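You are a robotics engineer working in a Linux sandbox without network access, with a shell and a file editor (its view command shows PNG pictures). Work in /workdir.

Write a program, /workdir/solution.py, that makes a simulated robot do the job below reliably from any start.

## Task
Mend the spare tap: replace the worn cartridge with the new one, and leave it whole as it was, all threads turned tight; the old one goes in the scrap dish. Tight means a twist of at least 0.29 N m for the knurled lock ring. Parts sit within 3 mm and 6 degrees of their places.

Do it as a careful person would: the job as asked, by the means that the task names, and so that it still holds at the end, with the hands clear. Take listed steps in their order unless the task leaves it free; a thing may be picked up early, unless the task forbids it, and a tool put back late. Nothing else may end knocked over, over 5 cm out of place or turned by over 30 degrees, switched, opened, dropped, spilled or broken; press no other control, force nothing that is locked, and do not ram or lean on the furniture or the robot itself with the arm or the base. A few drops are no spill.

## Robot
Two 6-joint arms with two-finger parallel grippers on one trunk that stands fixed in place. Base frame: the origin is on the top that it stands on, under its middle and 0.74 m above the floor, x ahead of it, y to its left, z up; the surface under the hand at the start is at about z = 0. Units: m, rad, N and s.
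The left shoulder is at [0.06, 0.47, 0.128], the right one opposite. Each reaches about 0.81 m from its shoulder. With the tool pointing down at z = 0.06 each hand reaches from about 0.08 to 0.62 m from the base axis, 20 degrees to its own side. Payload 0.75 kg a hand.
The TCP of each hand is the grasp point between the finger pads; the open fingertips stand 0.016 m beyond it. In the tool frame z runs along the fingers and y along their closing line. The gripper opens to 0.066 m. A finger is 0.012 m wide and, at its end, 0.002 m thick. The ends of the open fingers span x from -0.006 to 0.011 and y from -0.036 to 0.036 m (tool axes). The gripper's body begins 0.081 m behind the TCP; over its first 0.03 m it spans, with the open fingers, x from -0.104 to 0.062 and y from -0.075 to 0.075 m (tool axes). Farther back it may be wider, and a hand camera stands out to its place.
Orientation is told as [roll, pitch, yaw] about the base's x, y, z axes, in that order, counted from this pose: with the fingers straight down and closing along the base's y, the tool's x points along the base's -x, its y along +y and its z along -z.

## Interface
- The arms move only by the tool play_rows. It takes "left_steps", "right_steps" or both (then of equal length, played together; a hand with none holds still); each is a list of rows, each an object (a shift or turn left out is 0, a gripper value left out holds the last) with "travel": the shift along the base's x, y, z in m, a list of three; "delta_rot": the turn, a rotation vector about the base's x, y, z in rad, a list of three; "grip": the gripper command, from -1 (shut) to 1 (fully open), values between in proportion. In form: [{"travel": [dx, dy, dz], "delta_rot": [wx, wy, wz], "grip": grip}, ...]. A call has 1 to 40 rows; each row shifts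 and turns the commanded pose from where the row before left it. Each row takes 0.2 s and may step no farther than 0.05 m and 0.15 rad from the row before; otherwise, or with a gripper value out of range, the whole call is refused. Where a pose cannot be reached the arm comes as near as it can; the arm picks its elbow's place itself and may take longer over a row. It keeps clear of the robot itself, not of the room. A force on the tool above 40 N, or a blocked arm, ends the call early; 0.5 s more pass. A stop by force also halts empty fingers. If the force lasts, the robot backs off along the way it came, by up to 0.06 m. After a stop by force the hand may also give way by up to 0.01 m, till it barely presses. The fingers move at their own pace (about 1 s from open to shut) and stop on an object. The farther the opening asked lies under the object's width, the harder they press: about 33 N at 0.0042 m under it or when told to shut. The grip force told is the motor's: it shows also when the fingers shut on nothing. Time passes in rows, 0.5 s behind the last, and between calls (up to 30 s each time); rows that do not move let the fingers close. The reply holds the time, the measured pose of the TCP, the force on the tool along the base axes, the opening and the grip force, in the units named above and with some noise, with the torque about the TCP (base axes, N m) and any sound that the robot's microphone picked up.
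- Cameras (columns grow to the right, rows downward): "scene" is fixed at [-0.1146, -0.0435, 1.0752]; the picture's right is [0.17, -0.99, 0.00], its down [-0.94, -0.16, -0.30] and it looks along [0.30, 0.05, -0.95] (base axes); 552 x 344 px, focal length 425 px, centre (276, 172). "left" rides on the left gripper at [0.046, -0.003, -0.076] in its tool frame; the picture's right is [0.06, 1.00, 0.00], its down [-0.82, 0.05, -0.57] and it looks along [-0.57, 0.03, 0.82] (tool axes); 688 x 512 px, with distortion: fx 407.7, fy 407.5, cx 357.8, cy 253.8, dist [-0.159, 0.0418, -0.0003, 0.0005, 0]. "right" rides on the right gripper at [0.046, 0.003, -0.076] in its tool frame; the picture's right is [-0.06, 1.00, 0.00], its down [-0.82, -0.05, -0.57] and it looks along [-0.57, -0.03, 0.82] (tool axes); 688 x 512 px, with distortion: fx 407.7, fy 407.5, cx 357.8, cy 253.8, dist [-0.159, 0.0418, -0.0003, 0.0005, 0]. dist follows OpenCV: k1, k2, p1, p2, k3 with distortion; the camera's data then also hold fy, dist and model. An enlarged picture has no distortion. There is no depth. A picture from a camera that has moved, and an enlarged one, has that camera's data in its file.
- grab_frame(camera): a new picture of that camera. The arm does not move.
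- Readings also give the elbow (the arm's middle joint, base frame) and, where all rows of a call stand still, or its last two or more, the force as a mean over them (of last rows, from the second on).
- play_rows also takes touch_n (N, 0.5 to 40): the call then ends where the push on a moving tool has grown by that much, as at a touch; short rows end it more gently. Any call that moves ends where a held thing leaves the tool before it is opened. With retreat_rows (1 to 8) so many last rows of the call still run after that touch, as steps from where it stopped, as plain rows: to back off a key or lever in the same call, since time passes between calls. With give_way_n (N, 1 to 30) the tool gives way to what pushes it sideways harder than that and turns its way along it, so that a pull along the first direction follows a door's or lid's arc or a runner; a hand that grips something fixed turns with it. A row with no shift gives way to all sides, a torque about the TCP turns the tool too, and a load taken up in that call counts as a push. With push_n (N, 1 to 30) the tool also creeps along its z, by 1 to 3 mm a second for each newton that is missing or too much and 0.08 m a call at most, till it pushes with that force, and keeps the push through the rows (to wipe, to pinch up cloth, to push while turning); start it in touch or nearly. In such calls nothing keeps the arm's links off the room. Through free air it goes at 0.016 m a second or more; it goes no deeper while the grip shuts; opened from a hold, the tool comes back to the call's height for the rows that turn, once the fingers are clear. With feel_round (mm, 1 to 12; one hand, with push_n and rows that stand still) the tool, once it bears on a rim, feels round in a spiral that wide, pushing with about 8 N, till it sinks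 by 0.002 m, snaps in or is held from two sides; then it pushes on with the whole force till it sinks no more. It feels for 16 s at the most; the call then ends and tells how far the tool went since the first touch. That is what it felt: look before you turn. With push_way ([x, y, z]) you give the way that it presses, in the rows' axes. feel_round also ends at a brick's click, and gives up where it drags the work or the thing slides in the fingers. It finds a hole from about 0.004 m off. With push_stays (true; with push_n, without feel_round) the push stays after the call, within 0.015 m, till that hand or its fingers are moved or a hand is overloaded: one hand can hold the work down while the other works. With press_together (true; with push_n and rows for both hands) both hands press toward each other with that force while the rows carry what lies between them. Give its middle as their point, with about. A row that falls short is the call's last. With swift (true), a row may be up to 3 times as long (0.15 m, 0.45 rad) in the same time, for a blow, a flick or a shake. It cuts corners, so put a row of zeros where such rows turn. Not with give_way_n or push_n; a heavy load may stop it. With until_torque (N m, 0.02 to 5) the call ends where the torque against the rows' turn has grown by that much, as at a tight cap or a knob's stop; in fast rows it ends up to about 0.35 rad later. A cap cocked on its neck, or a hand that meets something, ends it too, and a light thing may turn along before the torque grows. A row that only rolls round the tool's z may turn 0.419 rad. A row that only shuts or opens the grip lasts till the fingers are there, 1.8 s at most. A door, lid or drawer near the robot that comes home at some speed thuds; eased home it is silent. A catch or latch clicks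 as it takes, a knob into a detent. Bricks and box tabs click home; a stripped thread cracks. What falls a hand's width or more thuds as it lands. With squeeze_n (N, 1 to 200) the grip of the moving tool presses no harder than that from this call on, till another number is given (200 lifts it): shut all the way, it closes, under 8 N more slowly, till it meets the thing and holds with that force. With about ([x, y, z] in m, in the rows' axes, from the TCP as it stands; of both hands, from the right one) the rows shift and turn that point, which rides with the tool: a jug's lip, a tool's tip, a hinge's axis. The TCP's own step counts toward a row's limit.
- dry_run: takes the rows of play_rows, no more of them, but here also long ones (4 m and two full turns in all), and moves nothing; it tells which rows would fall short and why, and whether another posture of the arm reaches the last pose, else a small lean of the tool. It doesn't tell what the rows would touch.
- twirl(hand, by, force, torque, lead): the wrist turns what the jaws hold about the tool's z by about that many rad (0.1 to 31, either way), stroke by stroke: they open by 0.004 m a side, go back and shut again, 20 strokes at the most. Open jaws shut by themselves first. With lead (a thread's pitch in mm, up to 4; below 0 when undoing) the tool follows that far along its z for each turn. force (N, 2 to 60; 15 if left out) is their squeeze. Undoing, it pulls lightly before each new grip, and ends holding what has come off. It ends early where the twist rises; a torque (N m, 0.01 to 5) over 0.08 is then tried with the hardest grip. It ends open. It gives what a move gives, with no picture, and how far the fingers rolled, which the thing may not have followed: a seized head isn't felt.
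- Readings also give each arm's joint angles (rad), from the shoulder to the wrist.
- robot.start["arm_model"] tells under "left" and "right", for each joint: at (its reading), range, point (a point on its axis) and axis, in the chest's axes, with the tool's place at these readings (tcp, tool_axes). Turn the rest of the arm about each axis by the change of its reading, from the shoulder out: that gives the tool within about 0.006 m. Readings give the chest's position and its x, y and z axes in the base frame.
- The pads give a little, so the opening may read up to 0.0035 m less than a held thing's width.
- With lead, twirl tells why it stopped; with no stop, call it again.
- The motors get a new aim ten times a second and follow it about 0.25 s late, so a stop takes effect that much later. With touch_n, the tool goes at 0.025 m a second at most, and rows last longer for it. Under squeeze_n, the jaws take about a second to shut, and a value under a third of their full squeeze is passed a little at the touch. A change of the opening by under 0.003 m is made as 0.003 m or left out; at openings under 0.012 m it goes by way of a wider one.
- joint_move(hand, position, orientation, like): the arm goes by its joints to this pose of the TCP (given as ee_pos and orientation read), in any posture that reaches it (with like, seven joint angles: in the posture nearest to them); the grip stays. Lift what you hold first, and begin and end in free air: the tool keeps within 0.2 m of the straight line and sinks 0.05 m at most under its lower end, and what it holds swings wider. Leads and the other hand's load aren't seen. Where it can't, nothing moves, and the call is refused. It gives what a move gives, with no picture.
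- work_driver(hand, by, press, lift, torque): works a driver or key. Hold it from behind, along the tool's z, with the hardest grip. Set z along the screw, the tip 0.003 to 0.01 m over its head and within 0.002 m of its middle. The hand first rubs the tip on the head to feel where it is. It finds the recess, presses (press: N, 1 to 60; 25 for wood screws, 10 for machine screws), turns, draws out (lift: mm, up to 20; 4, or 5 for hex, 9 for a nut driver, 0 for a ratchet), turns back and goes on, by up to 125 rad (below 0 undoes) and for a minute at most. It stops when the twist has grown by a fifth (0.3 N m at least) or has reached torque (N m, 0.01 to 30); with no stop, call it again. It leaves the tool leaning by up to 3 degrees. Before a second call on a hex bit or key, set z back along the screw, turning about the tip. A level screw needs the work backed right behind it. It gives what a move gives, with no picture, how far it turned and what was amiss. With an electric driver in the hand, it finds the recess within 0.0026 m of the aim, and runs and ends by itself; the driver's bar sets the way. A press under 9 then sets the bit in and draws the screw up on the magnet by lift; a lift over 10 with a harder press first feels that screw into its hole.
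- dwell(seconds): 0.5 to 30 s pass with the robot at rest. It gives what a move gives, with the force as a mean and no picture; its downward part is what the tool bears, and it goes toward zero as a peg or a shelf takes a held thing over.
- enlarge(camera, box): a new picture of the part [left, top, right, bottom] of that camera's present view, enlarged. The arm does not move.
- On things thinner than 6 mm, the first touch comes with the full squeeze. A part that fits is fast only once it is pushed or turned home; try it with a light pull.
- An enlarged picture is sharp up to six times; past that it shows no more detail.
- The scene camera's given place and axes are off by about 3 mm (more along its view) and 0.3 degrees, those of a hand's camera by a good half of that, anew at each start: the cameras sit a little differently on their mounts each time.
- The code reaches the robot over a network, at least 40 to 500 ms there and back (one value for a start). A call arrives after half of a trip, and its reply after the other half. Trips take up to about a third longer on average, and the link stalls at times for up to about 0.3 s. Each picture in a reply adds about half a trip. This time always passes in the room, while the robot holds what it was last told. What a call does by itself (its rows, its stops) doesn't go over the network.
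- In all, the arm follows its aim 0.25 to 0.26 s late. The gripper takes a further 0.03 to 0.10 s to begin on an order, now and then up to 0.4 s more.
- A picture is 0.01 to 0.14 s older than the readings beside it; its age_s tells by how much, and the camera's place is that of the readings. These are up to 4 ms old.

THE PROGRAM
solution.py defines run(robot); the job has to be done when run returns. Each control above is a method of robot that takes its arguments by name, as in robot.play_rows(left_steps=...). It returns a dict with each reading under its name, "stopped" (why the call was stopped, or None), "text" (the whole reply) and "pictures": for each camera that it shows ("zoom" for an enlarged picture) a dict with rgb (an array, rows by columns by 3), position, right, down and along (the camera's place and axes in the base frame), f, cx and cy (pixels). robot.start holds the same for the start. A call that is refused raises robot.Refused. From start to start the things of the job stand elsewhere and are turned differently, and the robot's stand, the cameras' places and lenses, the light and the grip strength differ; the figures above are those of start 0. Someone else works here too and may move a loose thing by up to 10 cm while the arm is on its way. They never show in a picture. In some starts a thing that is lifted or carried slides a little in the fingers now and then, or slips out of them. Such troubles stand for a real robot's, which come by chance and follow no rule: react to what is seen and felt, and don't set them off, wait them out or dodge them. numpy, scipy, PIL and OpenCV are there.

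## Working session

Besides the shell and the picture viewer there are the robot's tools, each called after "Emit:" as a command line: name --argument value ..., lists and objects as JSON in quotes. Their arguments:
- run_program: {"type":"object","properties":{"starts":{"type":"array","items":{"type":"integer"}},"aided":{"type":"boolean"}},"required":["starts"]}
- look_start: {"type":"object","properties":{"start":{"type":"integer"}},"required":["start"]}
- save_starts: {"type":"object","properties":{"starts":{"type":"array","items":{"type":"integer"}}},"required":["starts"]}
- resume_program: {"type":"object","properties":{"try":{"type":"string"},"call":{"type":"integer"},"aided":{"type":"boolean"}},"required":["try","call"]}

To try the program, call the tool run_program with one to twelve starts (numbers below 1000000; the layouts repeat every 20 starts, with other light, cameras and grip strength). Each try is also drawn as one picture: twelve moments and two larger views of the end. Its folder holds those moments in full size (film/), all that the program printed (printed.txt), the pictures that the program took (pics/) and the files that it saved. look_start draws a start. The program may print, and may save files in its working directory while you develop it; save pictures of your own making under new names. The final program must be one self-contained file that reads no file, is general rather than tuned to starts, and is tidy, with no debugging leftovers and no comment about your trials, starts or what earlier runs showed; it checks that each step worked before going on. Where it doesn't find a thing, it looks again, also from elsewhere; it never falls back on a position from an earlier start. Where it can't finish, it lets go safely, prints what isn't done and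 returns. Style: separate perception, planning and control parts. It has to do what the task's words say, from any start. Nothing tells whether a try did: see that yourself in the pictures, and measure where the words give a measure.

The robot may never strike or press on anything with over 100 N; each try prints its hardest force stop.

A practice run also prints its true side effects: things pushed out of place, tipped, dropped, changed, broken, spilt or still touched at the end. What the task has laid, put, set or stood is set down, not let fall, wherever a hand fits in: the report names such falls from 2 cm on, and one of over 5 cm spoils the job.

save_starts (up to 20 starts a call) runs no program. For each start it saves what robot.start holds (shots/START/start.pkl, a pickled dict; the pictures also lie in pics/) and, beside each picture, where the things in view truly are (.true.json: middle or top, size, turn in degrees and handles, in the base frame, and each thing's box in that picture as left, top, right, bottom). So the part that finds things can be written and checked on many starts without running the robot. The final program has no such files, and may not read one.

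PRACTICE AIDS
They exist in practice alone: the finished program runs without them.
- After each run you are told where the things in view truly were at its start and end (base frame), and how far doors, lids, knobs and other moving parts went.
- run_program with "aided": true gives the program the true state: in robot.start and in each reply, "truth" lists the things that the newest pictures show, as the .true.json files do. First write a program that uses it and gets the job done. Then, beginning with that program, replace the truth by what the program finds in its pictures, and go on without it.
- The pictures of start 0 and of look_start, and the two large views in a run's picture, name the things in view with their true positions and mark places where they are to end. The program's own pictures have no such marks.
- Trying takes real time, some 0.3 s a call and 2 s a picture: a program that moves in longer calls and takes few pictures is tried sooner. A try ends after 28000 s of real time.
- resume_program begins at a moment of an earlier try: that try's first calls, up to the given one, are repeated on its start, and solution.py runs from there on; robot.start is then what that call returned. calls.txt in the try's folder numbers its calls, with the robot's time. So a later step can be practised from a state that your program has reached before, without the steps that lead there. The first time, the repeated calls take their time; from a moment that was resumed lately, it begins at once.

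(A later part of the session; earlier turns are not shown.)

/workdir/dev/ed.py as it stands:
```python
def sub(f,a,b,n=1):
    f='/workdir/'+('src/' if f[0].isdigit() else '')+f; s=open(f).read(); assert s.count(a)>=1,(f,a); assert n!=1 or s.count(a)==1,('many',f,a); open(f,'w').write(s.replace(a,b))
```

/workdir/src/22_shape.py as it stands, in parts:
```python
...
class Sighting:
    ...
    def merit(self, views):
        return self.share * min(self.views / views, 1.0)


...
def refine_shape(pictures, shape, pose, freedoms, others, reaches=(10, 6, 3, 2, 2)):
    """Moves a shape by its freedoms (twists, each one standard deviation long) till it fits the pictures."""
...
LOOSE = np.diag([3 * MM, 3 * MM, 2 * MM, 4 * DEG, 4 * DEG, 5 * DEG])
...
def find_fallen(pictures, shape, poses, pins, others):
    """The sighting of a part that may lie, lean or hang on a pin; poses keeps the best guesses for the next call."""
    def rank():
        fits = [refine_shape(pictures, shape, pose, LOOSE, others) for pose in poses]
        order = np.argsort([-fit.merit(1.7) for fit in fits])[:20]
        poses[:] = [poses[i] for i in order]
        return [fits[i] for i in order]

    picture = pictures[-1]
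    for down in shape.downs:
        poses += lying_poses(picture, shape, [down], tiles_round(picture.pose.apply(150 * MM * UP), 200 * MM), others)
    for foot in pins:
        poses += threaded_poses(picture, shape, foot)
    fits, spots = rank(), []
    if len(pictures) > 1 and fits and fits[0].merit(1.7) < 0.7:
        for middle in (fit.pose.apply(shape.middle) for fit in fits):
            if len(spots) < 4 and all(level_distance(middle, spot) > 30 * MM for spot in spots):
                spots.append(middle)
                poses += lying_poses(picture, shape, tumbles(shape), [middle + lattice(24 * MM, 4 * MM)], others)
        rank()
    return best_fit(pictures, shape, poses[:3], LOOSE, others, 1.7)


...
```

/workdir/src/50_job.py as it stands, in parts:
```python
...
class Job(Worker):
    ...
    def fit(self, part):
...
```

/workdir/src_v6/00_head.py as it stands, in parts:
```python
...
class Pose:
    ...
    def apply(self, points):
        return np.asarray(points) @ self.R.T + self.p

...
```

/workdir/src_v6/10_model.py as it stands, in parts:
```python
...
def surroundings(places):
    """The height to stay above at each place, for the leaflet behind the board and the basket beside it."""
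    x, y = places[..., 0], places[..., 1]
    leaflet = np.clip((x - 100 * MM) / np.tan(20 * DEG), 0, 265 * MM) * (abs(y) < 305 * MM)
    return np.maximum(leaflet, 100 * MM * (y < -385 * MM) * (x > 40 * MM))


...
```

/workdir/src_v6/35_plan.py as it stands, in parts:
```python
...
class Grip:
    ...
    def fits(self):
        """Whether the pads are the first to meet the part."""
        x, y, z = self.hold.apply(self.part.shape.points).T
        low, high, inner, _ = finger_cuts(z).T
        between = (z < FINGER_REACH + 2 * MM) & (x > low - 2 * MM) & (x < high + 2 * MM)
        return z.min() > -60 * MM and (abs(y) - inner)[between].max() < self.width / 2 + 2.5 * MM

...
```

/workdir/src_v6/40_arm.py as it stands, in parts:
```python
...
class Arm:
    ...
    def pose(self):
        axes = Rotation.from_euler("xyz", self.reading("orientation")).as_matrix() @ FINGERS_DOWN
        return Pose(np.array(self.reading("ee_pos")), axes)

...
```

```bash
cd /workdir && cat src/00_head.py src/23_parts.py src/35_plan.py
```

```text
"""Replace the cartridge of the spare tap.

The tap is taken apart from the top down, the cartridges are swapped and the
parts go back on in the order of the leaflet.

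All places are given in the bench frame: its origin lies on the table under the
tap's axis, x points to the tap's back plate, y along the board to the pegs, z up.
"""
import collections
import contextlib
import copy
import functools
import itertools
from dataclasses import dataclass, replace

import cv2
import numpy as np
from scipy.spatial import ConvexHull
from scipy.spatial.distance import cdist
from scipy.spatial.transform import Rotation

MM = 0.001
DEG = np.pi / 180
UP = np.array([0.0, 0.0, 1.0])
FINGERS_DOWN = np.diag([-1.0, 1.0, -1.0])


class Failure(Exception):
    """A step that cannot be finished."""


class Setback(Exception):
    """A step that went wrong and can be tried again."""


# =============================================================================
# Geometry
# =============================================================================

def mm(*values):
    return np.array(values, float) * MM


def unit(vectors):
    return vectors / (np.linalg.norm(vectors, axis=-1, keepdims=True) + 1e-12)


def level_distance(a, b):
    return np.linalg.norm((a - b)[..., :2], axis=-1)


def turn(rotvec):
    return cv2.Rodrigues(np.array(rotvec, float))[0]


def rotvec_of(matrix):
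    return Rotation.from_matrix(matrix).as_rotvec()


def wrap(angle, period=2 * np.pi):
    return (angle + period / 2) % period - period / 2


@dataclass
class Pose:
    """A place p and the axes R (as columns) of a frame."""
    p: np.ndarray
    R: np.ndarray

    def __matmul__(self, other):
        return Pose(self.p + self.R @ other.p, self.R @ other.R)

    def inverse(self):
        return Pose(-self.R.T @ self.p, self.R.T)

    def apply(self, points):
        return np.asarray(points) @ self.R.T + self.p

    def moved(self, twist):
        """Shifted by twist[:3] and turned about its own place by twist[3:]."""
        return Pose(self.p + twist[:3], turn(twist[3:]) @ self.R)

    def shifted(self, shift):
        return Pose(self.p + shift, self.R)

    def twist_to(self, other):
        return np.r_[other.p - self.p, rotvec_of(other.R @ self.R.T)]

    def distance_to(self, other, lever, upward=1.0):
        """How far another pose is, where a turn counts as its way on a lever, and height only in part."""
        return np.linalg.norm(self.twist_to(other) * [1, 1, upward, lever, lever, lever])

    def angle_to(self, other):
        return np.linalg.norm(self.twist_to(other)[3:])

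    def raised_to(self, height):
        return Pose(np.r_[self.p[:2], height], self.R)

    def turned(self, angle):
        """Turned about the upright through its own place."""
        return Pose(self.p, turn(angle * UP) @ self.R)

    @property
    def yaw(self):
        return np.arctan2(-self.R[0, 1], self.R[1, 1])

    @property
    def tilt(self):
        """The angle between its z and the upright."""
        return np.arccos(np.clip(self.R[2, 2], -1, 1))


ORIGIN = Pose(np.zeros(3), np.eye(3))


def upright(place, yaw=0.0):
    return Pose(np.array(place, float), turn(yaw * UP))


def swing(angle):
    """A turn about y, the line along which the fingers close."""
    return ORIGIN.moved(np.array([0, 0, 0, 0, angle, 0]))


def tool_pose(place, yaw):
    """The tool at a place with its fingers straight down."""
    return Pose(np.array(place, float), turn(yaw * UP) @ FINGERS_DOWN)


def lattice(reach, step):
    """Level shifts on a square grid."""
    ticks = np.arange(-round(reach / step), round(reach / step) + 1) * step
    return np.stack(np.meshgrid(ticks, ticks, [0.0]), -1).reshape(-1, 3)


def spins(period, step):
    """Turns about the upright, a step apart, that fill a period."""
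    return [turn(angle * UP) for angle in np.arange(0, period - 1e-6 if period else step, step)]


def lathe(*outline):
    """The solids of a turned body, from points (radius, height) of its outline in mm."""
    return [Solid((0, 0, low), (0, 0, high), r, s) for (r, low), (s, high) in zip(outline, outline[1:]) if high > low]


def ring_of(radius, height):
    return Edges.circle(radius * MM, height * MM, 8).points


def square(half, height, gap=0.0):
    """The four sides of a level square, each short of the corners by gap."""
    return [mm((half, gap - half, height), (half, half - gap, height)) @ spin.T for spin in spins(2 * np.pi, np.pi / 2)]


def cartridge_shape(**colours):
    lug = mm((17.6, -3, 29), (20.4, -3, 29), (20.4, 3, 29), (17.6, 3, 29))
    lugs = [lug[i:i + 2] @ turn(side * np.pi / 2 * UP).T for i in range(3) for side in (1, -1)]
    return Shape(lathe((17.5, 0), (17.5, 34.2), (10.6, 34.2), (10.6, 54.4), (5, 54.4), (5, 74.7)),
                 mm((17.5, 34.2), (10.6, 54.4), (17.5, 0), (10.7, 35)),
                 square(5, 74.7) + [mm((x, y, 55), (x, y, 74.7)) for x in (-5, 5) for y in (-5, 5)] + lugs,
                 period=np.pi, rests=((FOOT, 12), (SIDE, 15)), **colours)


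FOOT, SIDE, HEAD = (0, 0, -1), (1, 0, 0), (0, 0, 1)
HANDLE_SHAPE = Shape(lathe((22, 0), (22, 10), (20.5, 19.5), (18.3, 23.3))
                     + [Solid((-21, y, 17.5), (-88.5, y, 28.3), 4.2, 3.3) for y in (-6.3, 0, 6.3)],
                     rims=mm((18.85, 23.2)), low_rims=mm((21.3, 0)),
                     lines=[*mm(((-22, -7.5, 21.6), (-86, -7.5, 31.6)), ((-22, 7.5, 21.6), (-86, 7.5, 31.6)),
                                ((-88.2, -8, 31.6), (-88.2, 8, 31.6))), *square(5.2, 0)],
                     dots={"red": mm(-6.2, 4, 24.8), "blue": mm(-6.2, -4, 24.8)}, period=2 * np.pi,
                     rests=((FOOT, 38), ((-0.13, 0.95, 0.29), 16), ((-0.13, -0.95, 0.29), 16), (HEAD, 30)))
DOME_SHAPE = Shape(lathe((29, 0), (29.6, 37.1), (27, 40)), mm((27, 40), (9, 40), (29.6, 37.1)),
                   low_rims=mm((29, 0), (25.7, 0)), mouth=25.7 * MM,
                   paint=("grey", np.vstack([ring_of(18, 34), ring_of(18, 6)])),
                   rests=((FOOT, 30), (SIDE, 18), (HEAD, 25)))
LOCK_SHAPE = Shape(lathe((26, 0), (26, 19.5), (24.85, 21)), mm((24.85, 21), (11.2, 21), (26, -0.3)),
                   low_rims=mm((23.8, 0)), mouth=23.8 * MM, paint=("yellow", ring_of(22, 12)),
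                   rests=((FOOT, 40), (SIDE, 8), (HEAD, 35)))
LIMIT_SHAPE = Shape(lathe((16, 0), (16, 9)), mm((15.85, 9), (11.8, 9), (16.1, 0.2)), low_rims=mm((11.8, 0)),
                    paint=("red", ring_of(13.8, 6)), rests=((FOOT, 45), (SIDE, 1)))
WASHER_SHAPE = Shape(lathe((18.5, 0), (18.5, 5)), mm((18.5, 5), (11.8, 5), (18.6, 0)), low_rims=mm((11.8, 0)),
                     paint=("grey", ring_of(15, 4)), rests=((FOOT, 45),))
WORN_SHAPE = cartridge_shape(paint=("olive", ring_of(14, 30)))
NEW_SHAPE = cartridge_shape(paint=("blue", ring_of(14, 30)),
                            lugs=mm(*itertools.product((-2, 0, 2), (-19.7, -19, 19, 19.7), [28.5])))
DISH_SHAPE = Shape([Solid((0, 0, 0), (0, 0, 3), 40)], lines=square(47.6, 25, 10) + square(45.5, 24.4, 10),
                   bulk=square(47, 25, 5) + square(44.5, 25),
                   paint=("yellow", np.vstack([ring_of(30, 4), *square(43, 15, 20)])), period=np.pi / 2)
TAP_SHAPE = Shape(lathe((31, 16), (31, 108.5), (23, 108.5), (23, 119.5))
                  + [Solid((13, -95, 66), (13, 95, 66), 22), Solid((0, 0, 38), (-38, -168, 38), 13)]
                  + [Solid((13, y, 66), (56, y, 66), 21) for y in (-75, 75)]
                  + [Solid((56, y, 66), (64, y, 66), 30) for y in (-75, 75)])
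WALL_SHAPE = Shape([Solid((67.3, -109.5, 106), (67.3, 109.5, 106), 2.7)])
PEG_SHAPE = Shape([Solid((0, 0, 9), (0, 0, 28), 9), Solid((0, -18, 13), (0, 18, 13), 4.5)])
PEGS = mm((45, 215, 0), (45, 285, 0))


# =============================================================================
# Planning
# =============================================================================

def across(height, width, step=15 * DEG, first=0.0):
    """Pinches across a part's axis: the pads' frame on the part, and what the gripper reads there."""
    return [(Pose(height * UP, spin @ turn(first * UP) @ FINGERS_DOWN), width) for spin in spins(2 * np.pi, step)]


@dataclass(frozen=True, eq=False)
class Part:
    """A thing of the job and how it is handled."""
    name: str
    shape: Shape
    seat: float = 0.0       # the height of its foot in the tap
    entry: float = 0.0      # the height of its foot at which it may first catch on the tap
    hold: float = 0.0       # how far over its foot the TCP takes it
    width: float = 0.0      # what the gripper reads on it
    opening: float = 0.0    # with which the fingers come down over it
    facing: float = 0.0     # the tool's yaw against its own
    facet: float = 15 * DEG    # the turn from one such grip to the next
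    squeeze: float = 200    # N; a hard grip on the thrust ring would pinch the cartridge too
    pinches: tuple = ()     # where else it can be taken when it has fallen

    def __repr__(self):
        return self.name


LEVER = Pose(mm(-38, 0, 20.2), turn((0, 9 * DEG, 0)) @ FINGERS_DOWN)
LEVER_PINCHES = [(LEVER @ Pose(np.zeros(3), turn((quarter * np.pi / 2, 0, 0))), width)
                 for quarter, width in enumerate(mm(19, 6, 19, 6))]
# A fallen cartridge is taken by its neck, or by its barrel, where the pads may also meet the lugs.
CARTRIDGE = dict(facing=np.pi / 2, facet=np.pi / 2, pinches=(*across(*mm(48, 19)), *across(*mm(16, 35.5))))

HANDLE = Part("handle", HANDLE_SHAPE, *mm(152, 170, 22, 43, 66), facing=-20 * DEG,
              pinches=(*across(*mm(7, 43)), *LEVER_PINCHES))
DOME = Part("cover dome", DOME_SHAPE, *mm(109, 139, 36, 56.2, 66), pinches=(*across(*mm(17, 56.2)),))
LIMIT = Part("heat limit ring", LIMIT_SHAPE, *mm(134, 150, 17.5, 30, 48))
LOCK = Part("lock ring", LOCK_SHAPE, *mm(113, 136, 20, 49.5, 66))
WASHER = Part("thrust ring", WASHER_SHAPE, *mm(126, 150, 15.5, 36, 52), squeeze=12)
WORN = Part("worn cartridge", WORN_SHAPE, *mm(91, 126, 74.5, 9, 40), **CARTRIDGE)
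NEW = Part("new cartridge", NEW_SHAPE, *mm(91, 126, 74.5, 9, 40), **CARTRIDGE)
DISH = Part("scrap dish", DISH_SHAPE)

# What covers the cartridge, from the top down, and where each part waits meanwhile.
RESTS = {HANDLE: mm(-15, 165, 9), DOME: mm(-35, 235, 9), LIMIT: mm(45, 215, 18),
         LOCK: mm(-45, 303, 9), WASHER: mm(45, 285, 18)}
SPARE_SPOTS = mm(*itertools.product(range(-80, 56, 27), range(150, 301, 25), [9]))
SNAPS = {DOME: mm(36, 40), HANDLE: mm(14, 23)}    # the opening with which the fingertips press them home, and where

DISH_FLOOR = 4 * MM
THREAD_PITCH, THREAD_LENGTH = 2 * MM, 6 * MM
STROKE_FROM, STROKE = -145 * DEG, 225 * DEG
SLOW_ROLL = 0.1    # rad a row
FREE, SEATED = 0.16, 0.23    # N m as read: a little and well over what the free thread takes
TIGHT = 0.42       # N m as read: 0.29, the wrist's own friction and a margin


def on_tap(place):
    return place.p[2] > 60 * MM and level_distance(place.p, 0) < 35 * MM


def on_peg(place):
    return level_distance(PEGS, place.p).min() < 8 * MM


def stands(place):
    return place.tilt < 5 * DEG


def is_at(part, place, target, loose):
    """Whether a part stands at its target, or up to loose above it."""
    miss = place.p - target.p
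    miss[2] -= np.clip(miss[2], 0, loose)
    turned = wrap(place.yaw - target.yaw, part.shape.period) if part.shape.period else 0.0
    return stands(place) and np.linalg.norm(miss) < 3.5 * MM and abs(turned) < 6 * DEG


def lookouts(hand):
    """Poses from which a hand's camera sees its side of the bench, from the board's end inward, and the rest."""
    spots = [(20, 325, 190), (0, 220, 210), (0, 110, 215), (-50, 170, 200), (-30, 270, 170), (110, 400, 170)]
    return [tool_pose(mm(x, hand.sign * y, z), hand.facing) for x, y, z in spots]


def box_points(ranges, step):
    ticks = [np.linspace(low, high, int((high - low) / step) + 2) for low, high in ranges]
    return np.stack(np.meshgrid(*ticks), -1).reshape(-1, 3)


def finger_cuts(depths):
    return np.stack([np.interp(depths, FINGER_CUTS[:, 0], column) for column in FINGER_CUTS.T[1:]], -1)


@functools.cache
def hand_points(opening):
    """Points that fill the hand in the tool's frame, with a margin round its body."""
    depths = np.linspace(FINGER_CUTS[0, 0], FINGER_REACH, 20)
    finger = np.vstack([box_points((cut[:2], cut[2:] + opening / 2, (z, z)), 6 * MM)
                        for z, cut in zip(depths, finger_cuts(depths))])
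    return np.vstack([finger, finger * [1, -1, 1], *(box_points(box + mm(-5, 5), 8 * MM) for box in HAND_BOXES)])


# The tool's axes for leans of up to 60 degrees, and how far each of them leans.
LEAN_ANGLES = np.array([lean for lean in lattice(60 * DEG, 5 * DEG) if np.linalg.norm(lean) < 61 * DEG])
LEANS = np.array([turn(lean) @ FINGERS_DOWN for lean in LEAN_ANGLES])
STAGE = 200    # the cost of each quarter turn that a part still needs; a degree of lean costs about 1
USUAL = 25     # the cost under which a grip is one of those that the job is done with


@functools.cache
def hand_levels(opening):
    """The height of the hand's lowest point over the TCP, for each of the leans."""
    return (hand_points(opening) @ LEANS[:, 2].T).min(0)


@dataclass(frozen=True, eq=False)
class Grip:
    """How a part is held: its pose in the tool's frame, the gripper's reading, and the opening that frees it."""
    part: Part
    hold: Pose
    width: float
    opening: float
    oddness: float = 0.0    # the cost of its being unlike the usual grip
    doubt: float = 2.5 * DEG    # how far the part may sit askew to that, as long as the grip is only planned
    misfits: int = 0        # how often the part did not go down from this grip

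    def tool_for(self, place):
        return place @ self.hold.inverse()

    def fits(self):
        """Whether the pads are the first to meet the part."""
        x, y, z = self.hold.apply(self.part.shape.points).T
        low, high, inner, _ = finger_cuts(z).T
        between = (z < FINGER_REACH + 2 * MM) & (x > low - 2 * MM) & (x < high + 2 * MM)
        return z.min() > -60 * MM and (abs(y) - inner)[between].max() < self.width / 2 + 2.5 * MM

    def ways_down(self):
        """For each lean of the tool, the cost of leaving the part on level ground so, and its fall."""
        shape, ups = self.part.shape, LEANS[:, 2]
        falls = np.maximum((self.hold.apply(shape.corners) @ ups.T).min(0) - hand_levels(self.opening) - MM, 0)
        rests, misses = shape.nearest_rest(-ups @ self.hold.R)
        risks = misses / shape.leeways[rests]
        costs = (STAGE * np.round(1 + shape.downs[rests, 2]) + 40 * risks ** 2 + 3 * falls / MM
                 + ((LEAN_ANGLES / (10 * DEG)) ** 2).sum(1))
        return np.where((misses + self.doubt < shape.leeways[rests]) & (falls < 8 * MM), costs, 9 * STAGE), falls

    def good_ways_down(self, stages):
        """A few unlike ways down for each of the best stages: their cost, the part's axes and its fall."""
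        (costs, falls), chosen = self.ways_down(), []
        for i in np.argsort(costs)[:np.sum(costs // STAGE < min(costs.min() // STAGE + stages, 3))]:
            alike = [j for j in chosen if costs[j] // STAGE == costs[i] // STAGE]
            if len(alike) < 4 and all(np.linalg.norm(LEAN_ANGLES[i] - LEAN_ANGLES[j]) > 9 * DEG for j in alike):
                chosen.append(i)
        return [(costs[i], LEANS[i] @ self.hold.R, falls[i]) for i in chosen]

    def cost(self):
        return self.oddness + self.ways_down()[0].min() if self.fits() else np.inf


@functools.cache
def grips_of(part):
    """Every pinch of a part, with the fingers coming from all round, wide open or narrowly."""
    usual, grips = across(part.hold - PINCH, part.width, part.facet, part.facing), []
    for (index, (pads, width)), pitch in itertools.product(enumerate((*usual, *part.pinches)), range(-180, 180, 10)):
        if index < len(usual) and abs(pitch) <= 30:
            opening, oddness = part.opening, 0.15 * abs(wrap(pads.yaw - part.facing, part.shape.period or 1e-9)) / DEG
        else:
            opening, oddness = min(width + 22 * MM, FULL_OPENING), USUAL
        hold = (pads @ swing(pitch * DEG) @ upright(-PINCH * UP)).inverse()
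        grips.append(Grip(part, hold, width, opening, oddness))
        if opening > width + 18 * MM:
            grips.append(Grip(part, hold, width, width + 13 * MM, oddness + 10))
    return grips


def settled(shape, pose):
    """The pose into which a part that is let go on the board tips."""
    rest = shape.downs[shape.nearest_rest(-pose.R[2:])[0][0]]
    if shape.period < 2 * np.pi:
        rest = turn(np.arctan2(-pose.R[2, 1], -pose.R[2, 0]) * UP) @ rest
    axes = Rotation.align_vectors([-UP], [pose.R @ rest])[0].as_matrix() @ pose.R
    return shape.on_ground(axes).shifted(np.r_[pose.apply(shape.middle)[:2], BOARD_TOP])


class Relief:
    """A map of how high things reach over the bench."""
    CELL, CORNER, SIZE = 2 * MM, mm(-400, -700), np.array([400, 700])

    def __init__(self, heights):
        self.heights = np.float32(heights)

    @classmethod
    @functools.cache
    def bare(cls):
        places = cls.CORNER + cls.CELL * np.moveaxis(np.indices(cls.SIZE), 0, -1)
        return cls(np.maximum(ground_under(places), surroundings(places)))

    def cells(self, points):
        return tuple(np.clip(np.round((points[:, :2] - self.CORNER) / self.CELL), 0, self.SIZE - 1).astype(int).T)

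    def grown(self, margin):
        return Relief(cv2.dilate(self.heights, np.ones(2 * [2 * round(margin / self.CELL) + 1])))

    def including(self, things, margin=CELL):
        """The map with the things (shape, pose) on it, each grown sideways by margin."""
        added = Relief(np.zeros(self.SIZE))
        for shape, pose in things:
            points = pose.apply(shape.points)
            np.maximum.at(added.heights, self.cells(points), np.float32(points[:, 2]))
        return Relief(np.maximum(self.heights, added.grown(margin).heights))

    def depth(self, points):
        """How far the points would have to rise to be clear."""
        return (self.heights[self.cells(points)] - points[:, 2]).max()


class Planner:
    """Chooses grips, places and ways that keep clear of all that is on the bench.

    A part that is lost may lie anywhere or be caught on the tap, so the ways then run higher.
    """
    CLEARANCE, LOWEST_WAY, GRAZE = 9 * MM, 49 * MM, 1.5 * MM
    NUDGE = 100 * MM    # how far someone may have moved a loose thing
    SLIDE = 7 * MM      # how far a part may have slid along the fingers

    def __init__(self, fixtures, places, lost, mishaps):
        self.places, self.mishaps, self.verdicts = places, mishaps, {}
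        self.fixed = Relief.bare().including(fixtures)
        loose = [(part.shape, place) for part, place in places.items() if not on_tap(place)]
        loose += [(part.shape, upright((part.seat + 15 * MM) * UP)) for part in lost]
        heights = self.relief().grown(14 * MM).including(loose, self.NUDGE).heights
        self.airspace = Relief(np.maximum(heights, self.LOWEST_WAY * (2 if lost else 1)) + self.CLEARANCE)

    def relief(self, but=None):
        return self.fixed.including([(part.shape, place) for part, place in self.places.items() if part is not but])

    def lack(self, tool, grip=None):
        """How far a tool's pose lies under the free air, for the hand and what it may hold."""
        body = [hand_points(FULL_OPENING), hand_points(FULL_OPENING / 2), hand_points(0.0)]
        if grip:
            body += [grip.hold.shifted(slide * UP).apply(grip.part.shape.points) for slide in (0, self.SLIDE)]
        return self.airspace.depth(tool.apply(np.vstack(body)))

    def above(self, tool, grip=None):
        return tool.shifted(max(self.lack(tool, grip), 0) * UP)

    def way_out(self, tool):
        """Poses from a tool's pose back along its fingers into the free air."""
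        way = [tool]
        while (lack := self.lack(way[-1])) > 0.5 * MM:
            way.append(way[-1].shifted(-min(lack, 15 * MM) * tool.R[:, 2]))
        return way

    def route(self, hand, goal):
        """Waypoints through the free air to goal."""
        start = hand.pose
        poses = [self.above(hand.between(start, goal, share), hand.grip) for share in np.linspace(0, 1, 25)]
        heights, corners = np.array([pose.p[2] for pose in poses]), [0]
        while (i := corners[-1]) < len(poses) - 1:
            corners.append(max(j for j in range(i + 1, len(poses))
                               if (np.linspace(heights[i], heights[j], j - i + 1) > heights[i:j + 1] - 2 * MM).all()))
        waypoints = [start]
        for pose in (poses[i] for i in corners):
            if min(pose.distance_to(end, 100 * MM) for end in (waypoints[-1], goal)) > 4 * MM:
                waypoints.append(pose)
        return waypoints[1:] + [goal]

    def allows(self, hand, grip, place, relief):
        """Whether the hand can take or leave a part at a place with a grip."""
        tool, body = grip.tool_for(place), hand_points(grip.opening)
        if relief.depth(tool.apply(body)) > self.GRAZE or not hand.can_be_at(tool):
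            return False
        way = self.way_out(tool)
        return (all(relief.depth(pose.apply(body)) < self.GRAZE for pose in way)
                and hand.reaches(*self.route(hand, way[-1]), tool, tool.raised_to(way[-1].p[2])))

    def awkwardness(self, hand, tool):
        """The cost of a tool's pose: for its lean, its yaw, and for things going wrong there again."""
        mishaps = sum(tool.distance_to(mishap, 70 * MM, 0.3) < 30 * MM for mishap in self.mishaps)
        lean, yaw = np.degrees([np.pi - tool.tilt, wrap(tool.yaw - hand.facing)])
        return 0.7 * lean + 0.1 * abs(yaw) + 60 * max(mishaps - 1, 0) ** 2

    def grips(self, hand, part, place, dearest=3 * STAGE):
        """The grips with which a part can be taken from a place, first those that bring it nearest to upright."""
        options, relief = [], self.relief(but=part)
        for grip in grips_of(part):
            down = grip.hold.R @ -place.R[2]
            if down[2] > np.cos(55 * DEG) and down @ GAZE > STEEP and grip.cost < dearest:
                options.append((grip.cost + self.awkwardness(hand, grip.tool_for(place)), grip))
        options.sort(key=lambda option: option[0])
        return (grip for cost, grip in options if cost < dearest and self.allows(hand, grip, place, relief))

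    def leads_on(self, hand, grip):
        """Whether the hand has room to leave a part in the best way that a grip offers."""
        key = hand, grip.width, *np.round(grip.hold.R[:, 2], 1)
        if key not in self.verdicts:
            self.verdicts[key] = grip.cost < USUAL or any(self.spare_poses(hand, grip, ORIGIN, stages=1))
        return self.verdicts[key]

    def best_grip(self, hand, part, place):
        """The grip to take a part with, or None."""
        possible = []
        for grip in itertools.islice(self.grips(hand, part, place), 12):
            if self.leads_on(hand, grip):
                return grip
            possible.append(grip)
        return next(iter(possible), None)

    def placing(self, hand, wanted):
        """The pose in which to leave what a hand holds: the wanted one if that can be, else a spare one."""
        direct = hand.grip.misfits < 3 and self.direct_placing(hand, hand.grip, wanted)
        return direct or self.spare_placing(hand, hand.grip, wanted)

    def direct_placing(self, hand, grip, wanted):
        """The wanted pose in the turn that suits the hand best, or None."""
        shape, relief = grip.part.shape, self.relief()
        first = 0.0 if shape.period else hand.facing - grip.tool_for(wanted).yaw
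        targets = [wanted.turned(first + angle) for angle in np.arange(0, 2 * np.pi - 1e-6, shape.period or 15 * DEG)]
        loose = [(part.shape, place) for part, place in self.places.items() if not on_tap(place)]
        room = Relief.bare().including(loose, 6 * MM)
        for target in sorted(targets, key=lambda pose: self.awkwardness(hand, grip.tool_for(pose))):
            if (grip.tool_for(target).tilt > 155 * DEG and room.depth(target.apply(shape.points)) < self.GRAZE
                    and self.allows(hand, grip, target, relief)):
                return target
        return None

    def spare_placing(self, hand, grip, near):
        """A pose on the board from which the part can be taken better than it is held now."""
        targets = []
        for stage, target in itertools.islice(self.spare_poses(hand, grip, near, stages=3), 50):
            regrips = self.grips(hand, grip.part, settled(grip.part.shape, target), STAGE * stage or USUAL)
            if any(self.leads_on(hand, regrip) for regrip in itertools.islice(regrips, 12)):
                return target
            targets.append(target)
        if not targets:
            raise Failure(f"there is no room to set the {grip.part} down")
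        return targets[0]

    def spare_options(self, hand, grip, near, stages):
        """Poses on the board for a part in a grip, the best first, with the quarter turns left and the hand's yaw."""
        shape, here, options = grip.part.shape, hand.pose, []
        waiting = [part for part in RESTS if part is not grip.part and on_tap(self.places.get(part, ORIGIN))]
        kept_free = Relief.bare().including([(part.shape, upright(RESTS[part])) for part in waiting], 15 * MM)
        for (cost, axes, fall), yaw in itertools.product(grip.good_ways_down(stages), range(0, 360, 30)):
            pose = shape.on_ground(turn(yaw * DEG * UP) @ axes).shifted(fall * UP)
            tool = grip.tool_for(pose)
            effort = cost + 0.3 * self.awkwardness(hand, tool) + 3 * here.angle_to(tool)
            for spot in SPARE_SPOTS * [1, hand.sign, 1]:
                way = np.linalg.norm(spot - near.p) + 0.3 * np.linalg.norm(spot - here.p)
                in_the_way = kept_free.depth(pose.apply(shape.corners) + spot) > self.GRAZE
                options.append((effort + way / (10 * MM) + 20 * in_the_way, cost // STAGE, yaw, pose.shifted(spot)))
        return [option[1:] for option in sorted(options, key=lambda option: option[0])]

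    def spare_poses(self, hand, grip, near, stages):
        """Those of the spare options for which there is room, a few for each yaw."""
        shape, relief, found = grip.part.shape, self.relief(but=grip.part), collections.Counter()
        room = relief.grown(10 * MM)
        for stage, yaw, target in self.spare_options(hand, grip, near, stages):
            if (found[stage, yaw] < 3 and room.depth(target.apply(shape.points)) < self.GRAZE
                    and room.depth(settled(shape, target).apply(shape.points)) < self.GRAZE
                    and self.allows(hand, grip, target, relief)):
                found[stage, yaw] += 1
                yield stage, target
```

```bash
cd /workdir && cat dev/h4.py dev/seq.py; cat src/40_arm.py src/41_hand.py
```

```text
exec(open('/workdir/dev/seq.py').read())
k,m=int(sys.argv[1]),int(sys.argv[2]); N=int(os.environ.get('N',6))
for j,s in enumerate(sequences(*sys.argv[3:])):
    if j%m!=k: continue
    t,tilt=true_of(s)
    if t is None: continue
    part=PARTS[s[0]['part']]; shape=part.shape; pics=[];poses=[]; t0=time.time(); H=[]
    for c in s[:N]:
        a=unflat(c['args']); pics.append(case_pic(c))
        pins=a[0] if isinstance(a[0],list) else [a[0],*(RESTS[r] for r in (LIMIT,WASHER) if part in (LIMIT,WASHER))]
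        f=find_fallen(pics,shape,poses,pins,a[1]); H.append(f.merit(1.7))
        if f.merit(1.7)>=0.62 and ground_under(f.pose.p)>0: break
    if f.pose is None: print(c['run'],'NONE'); continue
    e=np.linalg.norm(centre(shape,f.pose)-t)*1000; dt=np.degrees(f.pose.tilt)-tilt
    if shape in(WASHER_SHAPE,LIMIT_SHAPE): dt=wrap(dt,180)
    bad=e>6 or abs(dt)>12
    print('BAD' if bad else 'low' if H[-1]<0.62 else 'ok ',c['run'][:3],c['run'][-3:],s[0]['n'],part.name,f"{len(pics)}/{len(s)}",np.round(t*1000).astype(int),tilt,f"err {e:.0f} dtilt {dt:.0f}",np.round(H,2),f"old {s[len(pics)-1]['share']:.2f} {time.time()-t0:.0f}s",np.round(centre(shape,f.pose)*1000) if bad else '',flush=True)
exec(open('/workdir/dev/cases.py').read())
def sequences(*pats):
    for pat in pats:
        cur=[]
        for c in load_cases(pat):
            if cur and (c['kind']!='find_fallen' or c['run']!=cur[-1]['run'] or c['part']!=cur[-1]['part'] or c['n']-cur[-1]['n']>5): yield cur; cur=[]
            if c['kind']=='find_fallen': cur.append(c)
        if cur: yield cur
def true_of(seq):
    ts=[c for c in seq if c['truth']]
    return (np.array(ts[-1]['truth']['centre'])-ts[-1]['origin'],ts[-1]['truth']['tilt']) if ts else (None,None)
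def centre(shape,pose): return pose.apply((shape.points.min(0)+shape.points.max(0))/2)
# =============================================================================
# Control: arms and hands
# =============================================================================

class Link:
    """The calls to the robot, its latest readings and the sounds that it has heard."""

    def __init__(self, robot):
        self.robot = robot
        self.state = dict(robot.start)
        self.sounds = ""
        self.side = None    # of the arm that moved last

    def call(self, name, **arguments):
        try:
            reply = getattr(self.robot, name)(**arguments)
        except self.robot.Refused as refusal:
            raise Setback(f"the robot refuses: {refusal}") from refusal
        self.state.update(reply)
        self.sounds += f" {reply.get('heard') or ''}"
        return reply

    def picture(self, camera):
        return Picture(self.call("grab_frame", camera=camera)["pictures"][camera])


class Arm:
    """Moves one arm along paths of joint readings, making up for sag and friction joint by joint."""

    def __init__(self, link, side):
        self.link, self.side = link, side
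        self.chain = Chain(link.state, side)
        self.aim = self.pose
        self.bias = np.zeros(6)
        self.stopped = self.adrift = False

    def reading(self, name):
        return self.link.state[f"{self.side}_{name}"]

    @property
    def pose(self):
        axes = Rotation.from_euler("xyz", self.reading("orientation")).as_matrix() @ FINGERS_DOWN
        return Pose(np.array(self.reading("ee_pos")), axes)

    @property
    def q(self):
        """The joint angles, sharpened by the finer reading of the tool's place."""
        q = np.array(self.reading("joint angles"))[JOINTS]
        pose, jacobian = self.chain.forward(q)
        weights = np.array([5.0, 5.0, 5.0, 1.0, 1.0, 1.0])
        system = np.vstack([jacobian * weights[:, None], np.eye(6)])
        return q + np.linalg.lstsq(system, np.r_[pose.twist_to(self.pose) * weights, np.zeros(6)], rcond=None)[0]

    @property
    def opening(self):
        return self.reading("gripper_width")

    @property
    def twist(self):
        """The torque on the tool about the upright, counter-clockwise from above."""
        return self.reading("ft_torque")[2]

    def is_easy(self, q):
        """Whether the arm keeps off the room's wall and the robot, and the wrist is not so straight as to whirl."""
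        off_the_wall = self.side == "right" or -levers(q)[0] * np.sin(q[0]) < ELBOW_ROOM
        return off_the_wall and q[2] < FOLD_LIMIT and q[4] > 12 * DEG

    def lead(self, q, way):
        """How far the aim must lie beyond q for joints that move in the given ways (-1 to 1)."""
        upper, fore = levers(q)
        sag = np.array([0, -0.062 * upper - 0.045 * fore, -0.028 * fore, 0, 0, 0])
        friction = np.array([0.002, 0.005 + 0.03 * (upper + fore), 0.0075, 0.003, 0.0043, 0.002])
        return sag + friction * way + self.bias

    def rows_through(self, aims):
        """The rows that send the motors through the given joint aims."""
        rows = []
        for q in aims:
            pose = self.chain.forward(np.r_[min(q[0], SWING_LIMIT), q[1:]])[0]
            twist = self.aim.twist_to(pose)
            stride = 0.049 if q[0] < SWING_LIMIT - 0.007 else 0.013
            parts = int(max(np.linalg.norm(twist[:3]) / stride, np.linalg.norm(twist[3:]) / 0.149)) + 1
            rows += parts * [{"travel": list(twist[:3] / parts), "delta_rot": list(twist[3:] / parts)}]
            self.aim = pose
        return rows

    def grip_rows(self, opening):
        """The rows that take all strain off the arm and then work the fingers."""
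        if opening is None or abs(opening - self.opening) < 2 * MM:
            return []
        q = self.q
        return self.rows_through([q + self.lead(q, 0)]) + [{"grip": 2 * opening / FULL_OPENING - 1}]

    def play(self, rows, **options):
        self.link.side = self.side
        for first in range(0, len(rows), 40):
            reply = self.link.call("play_rows", **{f"{self.side}_steps": rows[first:first + 40]}, **options)
            self.stopped = bool(reply["stopped"]) or "out of reach" in reply["text"]
            if self.stopped:
                self.aim, self.adrift = self.chain.forward(self.q + self.lead(self.q, 0))[0], True
                break

    def jump(self, pose):
        """Goes by the joints through free air to a pose of the robot's frame."""
        angles = Rotation.from_matrix(pose.R @ FINGERS_DOWN).as_euler("xyz")
        self.link.call("joint_move", hand=self.side, position=list(pose.p), orientation=list(angles),
                       like=self.reading("joint angles"))
        self.aim, self.adrift = pose, False

    def regain_aim(self):
        """After a stop the commanded pose is known only roughly; in free air this sets it anew."""
        if self.adrift:
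            q = self.q + self.lead(self.q, 0)
            with contextlib.suppress(Setback):
                self.jump(self.chain.forward(np.r_[min(q[0], SWING_LIMIT), q[1:]])[0])

    def shut(self, squeeze):
        self.play(self.grip_rows(0.0), squeeze_n=squeeze)

    def follow(self, path, opening=None, free=True, push=None, **options):
        """Sets the opening and goes along a path. In free air it learns its bias; push is a force to end with."""
        previous, way, aims = self.q, np.zeros(6), []
        for q in path:
            change = q - previous
            way = np.clip(way * (way * change > 0) + change / 0.002, -1, 1)
            if not aims:
                aims.append(previous + self.lead(previous, way))
            aims.append(q + self.lead(q, way))
            previous = q
        if push is None:
            aims += [aims[-1], previous + self.lead(previous, 0)]
        else:
            torques = self.chain.forward(previous)[1][:3].T @ push
            pressing = previous + self.lead(previous, np.clip(torques / 0.5, -1, 1)) + torques / STIFFNESS
            aims += list(np.linspace(aims[-1], pressing, int(np.linalg.norm(push) / 4) + 2)[1:]) + [pressing]
        self.play(self.grip_rows(opening) + self.rows_through(aims), **options)
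        if free and not self.adrift:
            miss = previous - self.q
            self.bias += np.where(abs(miss) > 0.008, 0.8, 0.4) * miss * abs(way)

    def roll(self, angle, step=0.4, opening=None, **options):
        """Sets the opening and turns the wrist alone, counter-clockwise from above."""
        rows = self.grip_rows(opening)
        count, axis = int(abs(angle) / step) + 1, -self.aim.R[:, 2]
        self.aim = self.aim.moved(np.r_[np.zeros(3), axis * angle])
        self.play(rows + count * [{"delta_rot": list(axis * angle / count)}], **options)


def eased(length, speed, last):
    """The shares of a way at which rows end, so that they shrink from speed to last."""
    shares, done = [], 0.0
    while done < length or not shares:
        done = min(length, done + min(speed, max(0.55 * (length - done), last)))
        shares.append(done / length if length else 1.0)
    return shares


class Hand:
    """An arm with its camera, worked in true poses of the bench frame."""

    def __init__(self, arm, bench):
        self.arm = arm
        self.calibration = Calibration(arm.chain, bench)
        self.sign = 1 if arm.side == "left" else -1
        self.facing = -self.sign * np.pi / 2    # the yaw at which its camera looks at the tap
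        self.mount = None
        self.fitted = False
        self.grip = None    # on the part that it carries
        self.goal = self.pose    # where it was last sent

    @property
    def pose(self):
        return self.calibration.true_pose(self.arm.q)

    def unwound(self, pose):
        """A pose's yaw, counted from the middle of the wrist's range."""
        return wrap(pose.yaw + self.sign * 65 * DEG)

    def between(self, start, goal, share):
        turning = self.unwound(goal) - self.unwound(start)
        return start.moved(start.twist_to(goal.turned(-turning)) * share).turned(turning * share)

    def path(self, goals, speed):
        """Joint readings along straight lines through the goals, slowing at each; None if out of reach."""
        start, q, path = self.pose, self.arm.q, []
        for goal in goals:
            turning = self.unwound(goal) - self.unwound(start)
            turning = abs(turning) + start.angle_to(goal.turned(-turning))
            length = max(np.linalg.norm(goal.p - start.p), turning * max(speed / 0.14, 0.08))
            for share in eased(length, speed, 1.2 * MM if goal is goals[-1] else 8 * MM):
                q = self.calibration.joints_for(self.between(start, goal, share), q)
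                if q is None:
                    return None
                path.append(q)
            start = goal
        return path

    def can_be_at(self, pose):
        """Whether a pose is within reach at all; a quick check."""
        q = self.arm.q
        for share in (0.5, 1.0):
            q = None if q is None else self.calibration.joints_for(self.between(self.pose, pose, share), q)
        return q is not None and self.arm.is_easy(q) and self.calibration.true_pose(q).angle_to(pose) < 6 * DEG

    def reaches(self, *goals):
        """Whether the way through the goals can be gone in easy postures."""
        path = self.path(goals, 0.1)
        return path is not None and all(map(self.arm.is_easy, path[len(path) // 8:]))

    def move(self, *goals, speed=35 * MM, **options):
        """Goes through the goals at speed, which is the way of one row."""
        self.goal, path = goals[-1], self.path(goals, speed)
        if path is None:
            raise Setback(f"the {self.arm.side} arm cannot reach a pose")
        self.arm.follow(path, **options)
        if self.arm.stopped:
            raise Setback(f"the {self.arm.side} hand was stopped on its way")

    def settle(self, goal, within=1.2 * MM):
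        """Goes to goal through free air and corrects till the tool is there."""
        for _ in range(3):
            error = self.pose.twist_to(goal)
            if np.linalg.norm(error[:3] * [1, 1, 0.6]) < within and np.linalg.norm(error[3:]) < 1.5 * DEG:
                return
            self.move(goal, speed=10 * MM)

    def lower(self, goal, wriggles):
        """Goes straight down to goal in short steps, wriggling past what catches; gives the way that is left."""
        give = (self.arm.chain.forward(self.arm.q)[1][2] ** 2 / STIFFNESS).sum()
        step, wriggles = np.clip(12 * give, 5 * MM, 10 * MM), list(wriggles)
        while True:
            height = self.pose.p[2]
            aim = goal.raised_to(max(goal.p[2], height - step))
            self.move(aim, speed=4 * MM, free=False)
            left, stalled = self.pose.p[2] - goal.p[2], self.pose.p[2] > height - 1.5 * MM
            if (aim.p[2] <= goal.p[2] and left < 3 * MM) or (stalled and not wriggles):
                return left
            if stalled:
                aim, size = goal.raised_to(self.pose.p[2] - 3 * MM), wriggles.pop(0)
                shifts = Edges.circle(size, 0, 8).points
                self.move(*(aim.shifted(shift).turned(shift[0] / (30 * MM)) for shift in shifts), aim, free=False)

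    def look(self, things):
        """Takes a picture, brings the calibration up to date, and gives the picture at its true pose."""
        picture = self.arm.link.picture(self.arm.side)
        mount = self.arm.pose.inverse() @ picture.pose
        if self.mount is None and self.arm.opening > FULL_OPENING - 2 * MM:
            self.mount = fit_mount(picture.at(mount), self.arm.opening)
        mount = self.mount or mount
        picture.mask = finger_mask(picture.at(mount), self.arm.opening)
        steep = -self.pose.R[2] @ GAZE > STEEP - 0.05
        self.fitted = steep and self.calibration.update(picture, self.arm.q, mount, things)
        return picture.at(self.pose @ mount)
```

```bash
cd /workdir && cat src/21_bench.py | sed -n 1,80p; grep -n "def surroundings" -A22 src/*.py
```

```text
# =============================================================================
# Perception: the bench and the fingers
# =============================================================================

BENCH_TONES = "light", "warm"    # the board is lighter than the table, wood is warmer than the stand


def board_edges():
    lines = []
    for side in (1, -1):
        start, end = (np.array([x, side * BOARD_Y, BOARD_TOP]) for x in BOARD_X)
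        lines.append(Edges.line(start, end, (0, -side, 0), 30))
    for x, inward in zip(BOARD_X, (1, -1)):
        start, end = (np.array([x, y, BOARD_TOP]) for y in (-BOARD_Y, BOARD_Y))
        lines.append(Edges.line(start, end, (inward, 0, 0), 90))
    return Edges.join(lines)


def stand_edges(eye):
    """The outline of the tap's dark stand as it shows from eye."""
    def line(start, end, outward, count):
        return Edges.line(np.array(start), np.array(end), outward, count)

    front, back = PLATE_X
    z = BOARD_TOP if eye[0] < front else PLATE_TOP
    lines = [line((front, -PLATE_Y, z), (front, PLATE_Y, z), (-1, 0, 0), 40)]
    if eye[0] < back:
        lines.append(line((back, -PLATE_Y, WALL_TOP), (back, PLATE_Y, WALL_TOP), (1, 0, 0), 30))
    if eye[0] < WALL_FRONT - 15 * MM:
        lines.append(line((WALL_FRONT, -PLATE_Y, WALL_TOP), (WALL_FRONT, PLATE_Y, WALL_TOP), (1, 0, 0), 16))
    for side in (1, -1):
        y, outside = side * PLATE_Y, side * eye[1] > PLATE_Y
        z, x = (BOARD_TOP, back) if outside else (PLATE_TOP, WALL_FRONT)
        lines += [line((front, y, z), (0.05, y, z), (0, side, 0), 24),
                  line((x, y, 0.02), (x, y, WALL_TOP), (outside, side * (not outside), 0), 12)]
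    return Edges.join(lines)


def behind_wall(points, eye):
    share = (PLATE_X[1] - 2 * MM - points[:, 0]) / (eye[0] - points[:, 0] + 1e-9)
    crossing = points + (eye - points) * share[:, None]
    return ((share > 0) & (share < 1) & (abs(points[:, 0] - PLATE_X[1]) > 6 * MM)
            & (abs(crossing[:, 1]) < PLATE_Y + 4 * MM) & (crossing[:, 2] < WALL_TOP + 3 * MM))


def stand_pose(offset):
    """The stand's frame from its offset (x, y, turn) on the board."""
    return upright((offset[0], offset[1], 0), offset[2])


def unhidden(edges, picture, stand, things):
    """Those of the bench's edges that neither the stand's wall nor one of the things (shape, pose) covers."""
    edges, eye = edges[picture.shows(picture.project(edges.points))], picture.pose.p
    walled = behind_wall(stand.inverse().apply(edges.points), stand.inverse().apply(eye))
    return edges[~walled & ~covered(edges.points, eye, things, 2 * MM)]


def visible_bench(picture, stand, things):
    """The board's edges and the stand's, as far as they show."""
    outline = stand_edges(stand.inverse().apply(picture.pose.p)).placed(stand)
    return [unhidden(edges, picture, stand, things) for edges in (board_edges(), outline)]


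def edge_score(picture, slopes, edges):
    """How well edges agree with the picture's gradient."""
    pixels, normals = picture.normals(edges.points, edges.tangents, edges.outward)
    rise = (sample(slopes, pixels) * normals).sum(-1)
    return (np.tanh(rise) * picture.shows(pixels)).sum(-1)


def slopes_of(image, blur):
    """Gradient of the smoothed log image, scaled so that a clear edge gives about 1."""
    smooth = cv2.GaussianBlur(np.log(image + 10), (0, 0), blur)
    return np.dstack(np.gradient(smooth)[::-1]) * blur * 6


@dataclass
class CameraFit:
    """A change of the camera's pose (six numbers) and of the stand's offset (three)."""
    change: np.ndarray
src/10_model.py:44:def surroundings(places):
src/10_model.py-45-    """The height to stay above at each place, for the leaflet behind the board and the basket beside it."""
src/10_model.py-46-    x, y = places[..., 0], places[..., 1]
src/10_model.py-47-    leaflet = np.clip((x - 100 * MM) / np.tan(20 * DEG), 0, 265 * MM) * (abs(y) < 305 * MM)
src/10_model.py-48-    return np.maximum(leaflet, 100 * MM * (y < -385 * MM) * (x > 40 * MM))
src/10_model.py-49-
src/10_model.py-50-
src/10_model.py-51-class Chain:
src/10_model.py-52-    """An arm's kinematics as the robot reckons them."""
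src/10_model.py-53-
src/10_model.py-54-    def __init__(self, start, side):
src/10_model.py-55-        model = start["arm_model"][side]
src/10_model.py-56-        chest = Pose(np.array(start["chest position"]), np.array(start["chest axes"], float).T)
src/10_model.py-57-        self.at = np.array(model["at"])[JOINTS]
src/10_model.py-58-        self.limits = np.array(model["range"])[JOINTS]
src/10_model.py-59-        self.points = chest.apply(np.array(model["point"])[JOINTS])
src/10_model.py-60-        self.axes = unit(np.array(model["axis"])[JOINTS] @ chest.R.T)
src/10_model.py-61-        u, _, vt = np.linalg.svd(np.array(model["tool_axes"]).T)
src/10_model.py-62-        self.tool = chest @ Pose(np.array(model["tcp"]), u @ vt)
src/10_model.py-63-
src/10_model.py-64-    def forward(self, q):
src/10_model.py-65-        """The tool's pose and its Jacobian."""
src/10_model.py-66-        link, points, axes = ORIGIN, [], []
```

```bash
cd /workdir && python3 - <<'E'
exec(open('dev/ed.py').read())
sub('22_shape.py','''        fits = [refine_shape(pictures, shape, pose, LOOSE, others) for pose in poses]
        order = np.argsort([-fit.merit(1.7) for fit in fits])[:20]
        poses[:] = [poses[i] for i in order]
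        return [fits[i] for i in order]
''','''        fits = [refine_shape(pictures, shape, pose, LOOSE, others) for pose in poses]
        order = np.argsort([-fit.merit(1.7) for fit in fits])
        order = [i for i in order if surroundings(fits[i].pose.apply(shape.middle)) == 0][:20]
        poses[:] = [poses[i] for i in order]
        return [fits[i] for i in order]
''')
sub('22_shape.py','if len(pictures) > 1 and fits and fits[0].merit(1.7) < 0.7:','if len(pictures) > 2 and fits and fits[0].merit(1.7) < 0.7:')
E
export OMP_NUM_THREADS=1
(python3 dev/h4.py 0 2 052 049 047 046 > /tmp/h4_0.txt 2>&1 &) ; (python3 dev/h4.py 1 2 052 049 047 046 > /tmp/h4_1.txt 2>&1 &) ; sleep 570; cat /tmp/h4_?.txt | grep -v '^ok'; cat /tmp/h4_?.txt | wc -l
```

```text
BAD 052 643 26 handle 6/12 [ 17 296  25] 90 err 391 dtilt -5 [0.31 0.37 0.55 0.51 0.55 0.48] old 0.39 155s [-54. -89.  30.]
BAD 052 646 545 heat limit ring 6/12 [111 205   5] 0 err 27 dtilt 70 [0.18 0.3  0.48 0.37 0.37 0.34] old 0.37 21s [ 88. 216.  15.]
BAD 052 654 150 new cartridge 6/12 [ 126 -170   18] 90 err 40 dtilt 3 [0.27 0.28 0.48 0.48 0.45 0.43] old 0.43 29s [  90. -188.   17.]
BAD 049 621 37 cover dome 6/12 [-199  117   20] 180 err 3 dtilt -175 [0.3  0.59 0.64 0.64 0.64 0.64] old 0.65 53s [-199.  114.   20.]
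BAD 052 642 188 thrust ring 3/7 [ 43 220  30] 0 err 4 dtilt 21 [0.24 0.38 0.63] old 0.50 7s [ 44. 220.  26.]
low 052 646 59 cover dome 6/9 [-19 229  38] 90 err 0 dtilt -1 [0.33 0.55 0.51 0.61 0.62 0.62] old 0.61 49s 
low 052 649 104 cover dome 6/9 [-26 227  38] 90 err 1 dtilt -1 [0.42 0.58 0.59 0.59 0.55 0.55] old 0.55 54s 
BAD 049 621 195 thrust ring 4/4 [ 38 236  23] 41 err 6 dtilt -35 [0.11 0.39 0.42 0.58] old 0.63 13s [ 39. 234.  18.]
BAD 049 624 130 lock ring 2/3 [-79 146  20] 180 err 194 dtilt -178 [0.25 0.62] old 1.00 4s [ -0.   1. 121.]
51
```

```bash
sleep 420; cat /tmp/h4_?.txt | grep -v '^ok'; cat /tmp/h4_?.txt | wc -l; pgrep -f h4.py
```

```text
BAD 052 643 26 handle 6/12 [ 17 296  25] 90 err 391 dtilt -5 [0.31 0.37 0.55 0.51 0.55 0.48] old 0.39 155s [-54. -89.  30.]
BAD 052 646 545 heat limit ring 6/12 [111 205   5] 0 err 27 dtilt 70 [0.18 0.3  0.48 0.37 0.37 0.34] old 0.37 21s [ 88. 216.  15.]
BAD 052 654 150 new cartridge 6/12 [ 126 -170   18] 90 err 40 dtilt 3 [0.27 0.28 0.48 0.48 0.45 0.43] old 0.43 29s [  90. -188.   17.]
BAD 049 621 37 cover dome 6/12 [-199  117   20] 180 err 3 dtilt -175 [0.3  0.59 0.64 0.64 0.64 0.64] old 0.65 53s [-199.  114.   20.]
BAD 049 624 379 heat limit ring 3/3 [13 77 21] 0 err 9 dtilt 31 [0.12 0.3  0.51] old 0.85 6s [13. 77. 30.]
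BAD 049 624 469 heat limit ring 3/3 [13 77 21] 0 err 3 dtilt 34 [0.1  0.33 0.5 ] old 0.89 6s [12. 78. 24.]
low 049 628 41 cover dome 6/12 [-32 375  20] 0 err 1 dtilt 0 [0.26 0.37 0.35 0.34 0.31 0.61] old 0.93 64s 
BAD 046 501 17 new cartridge 4/12 [  31 -227   42] 60 err 40 dtilt 59 [0.19 0.34 0.43 0.73] old 0.37 21s [  35. -192.   23.]
BAD 052 642 188 thrust ring 3/7 [ 43 220  30] 0 err 4 dtilt 21 [0.24 0.38 0.63] old 0.50 7s [ 44. 220.  26.]
low 052 646 59 cover dome 6/9 [-19 229  38] 90 err 0 dtilt -1 [0.33 0.55 0.51 0.61 0.62 0.62] old 0.61 49s 
low 052 649 104 cover dome 6/9 [-26 227  38] 90 err 1 dtilt -1 [0.42 0.58 0.59 0.59 0.55 0.55] old 0.55 54s 
BAD 049 621 195 thrust ring 4/4 [ 38 236  23] 41 err 6 dtilt -35 [0.11 0.39 0.42 0.58] old 0.63 13s [ 39. 234.  18.]
BAD 049 624 130 lock ring 2/3 [-79 146  20] 180 err 194 dtilt -178 [0.25 0.62] old 1.00 4s [ -0.   1. 121.]
BAD 049 636 52 heat limit ring 3/4 [ 27 117  19] 22 err 1 dtilt -13 [0.4  0.59 0.64] old 0.59 7s [ 27. 118.  18.]
BAD 047 607 303 handle 2/2 [-60 220  21] 176 err 386 dtilt -69 [0.36 0.41] old 0.70 23s [ 105. -129.   18.]
90
```

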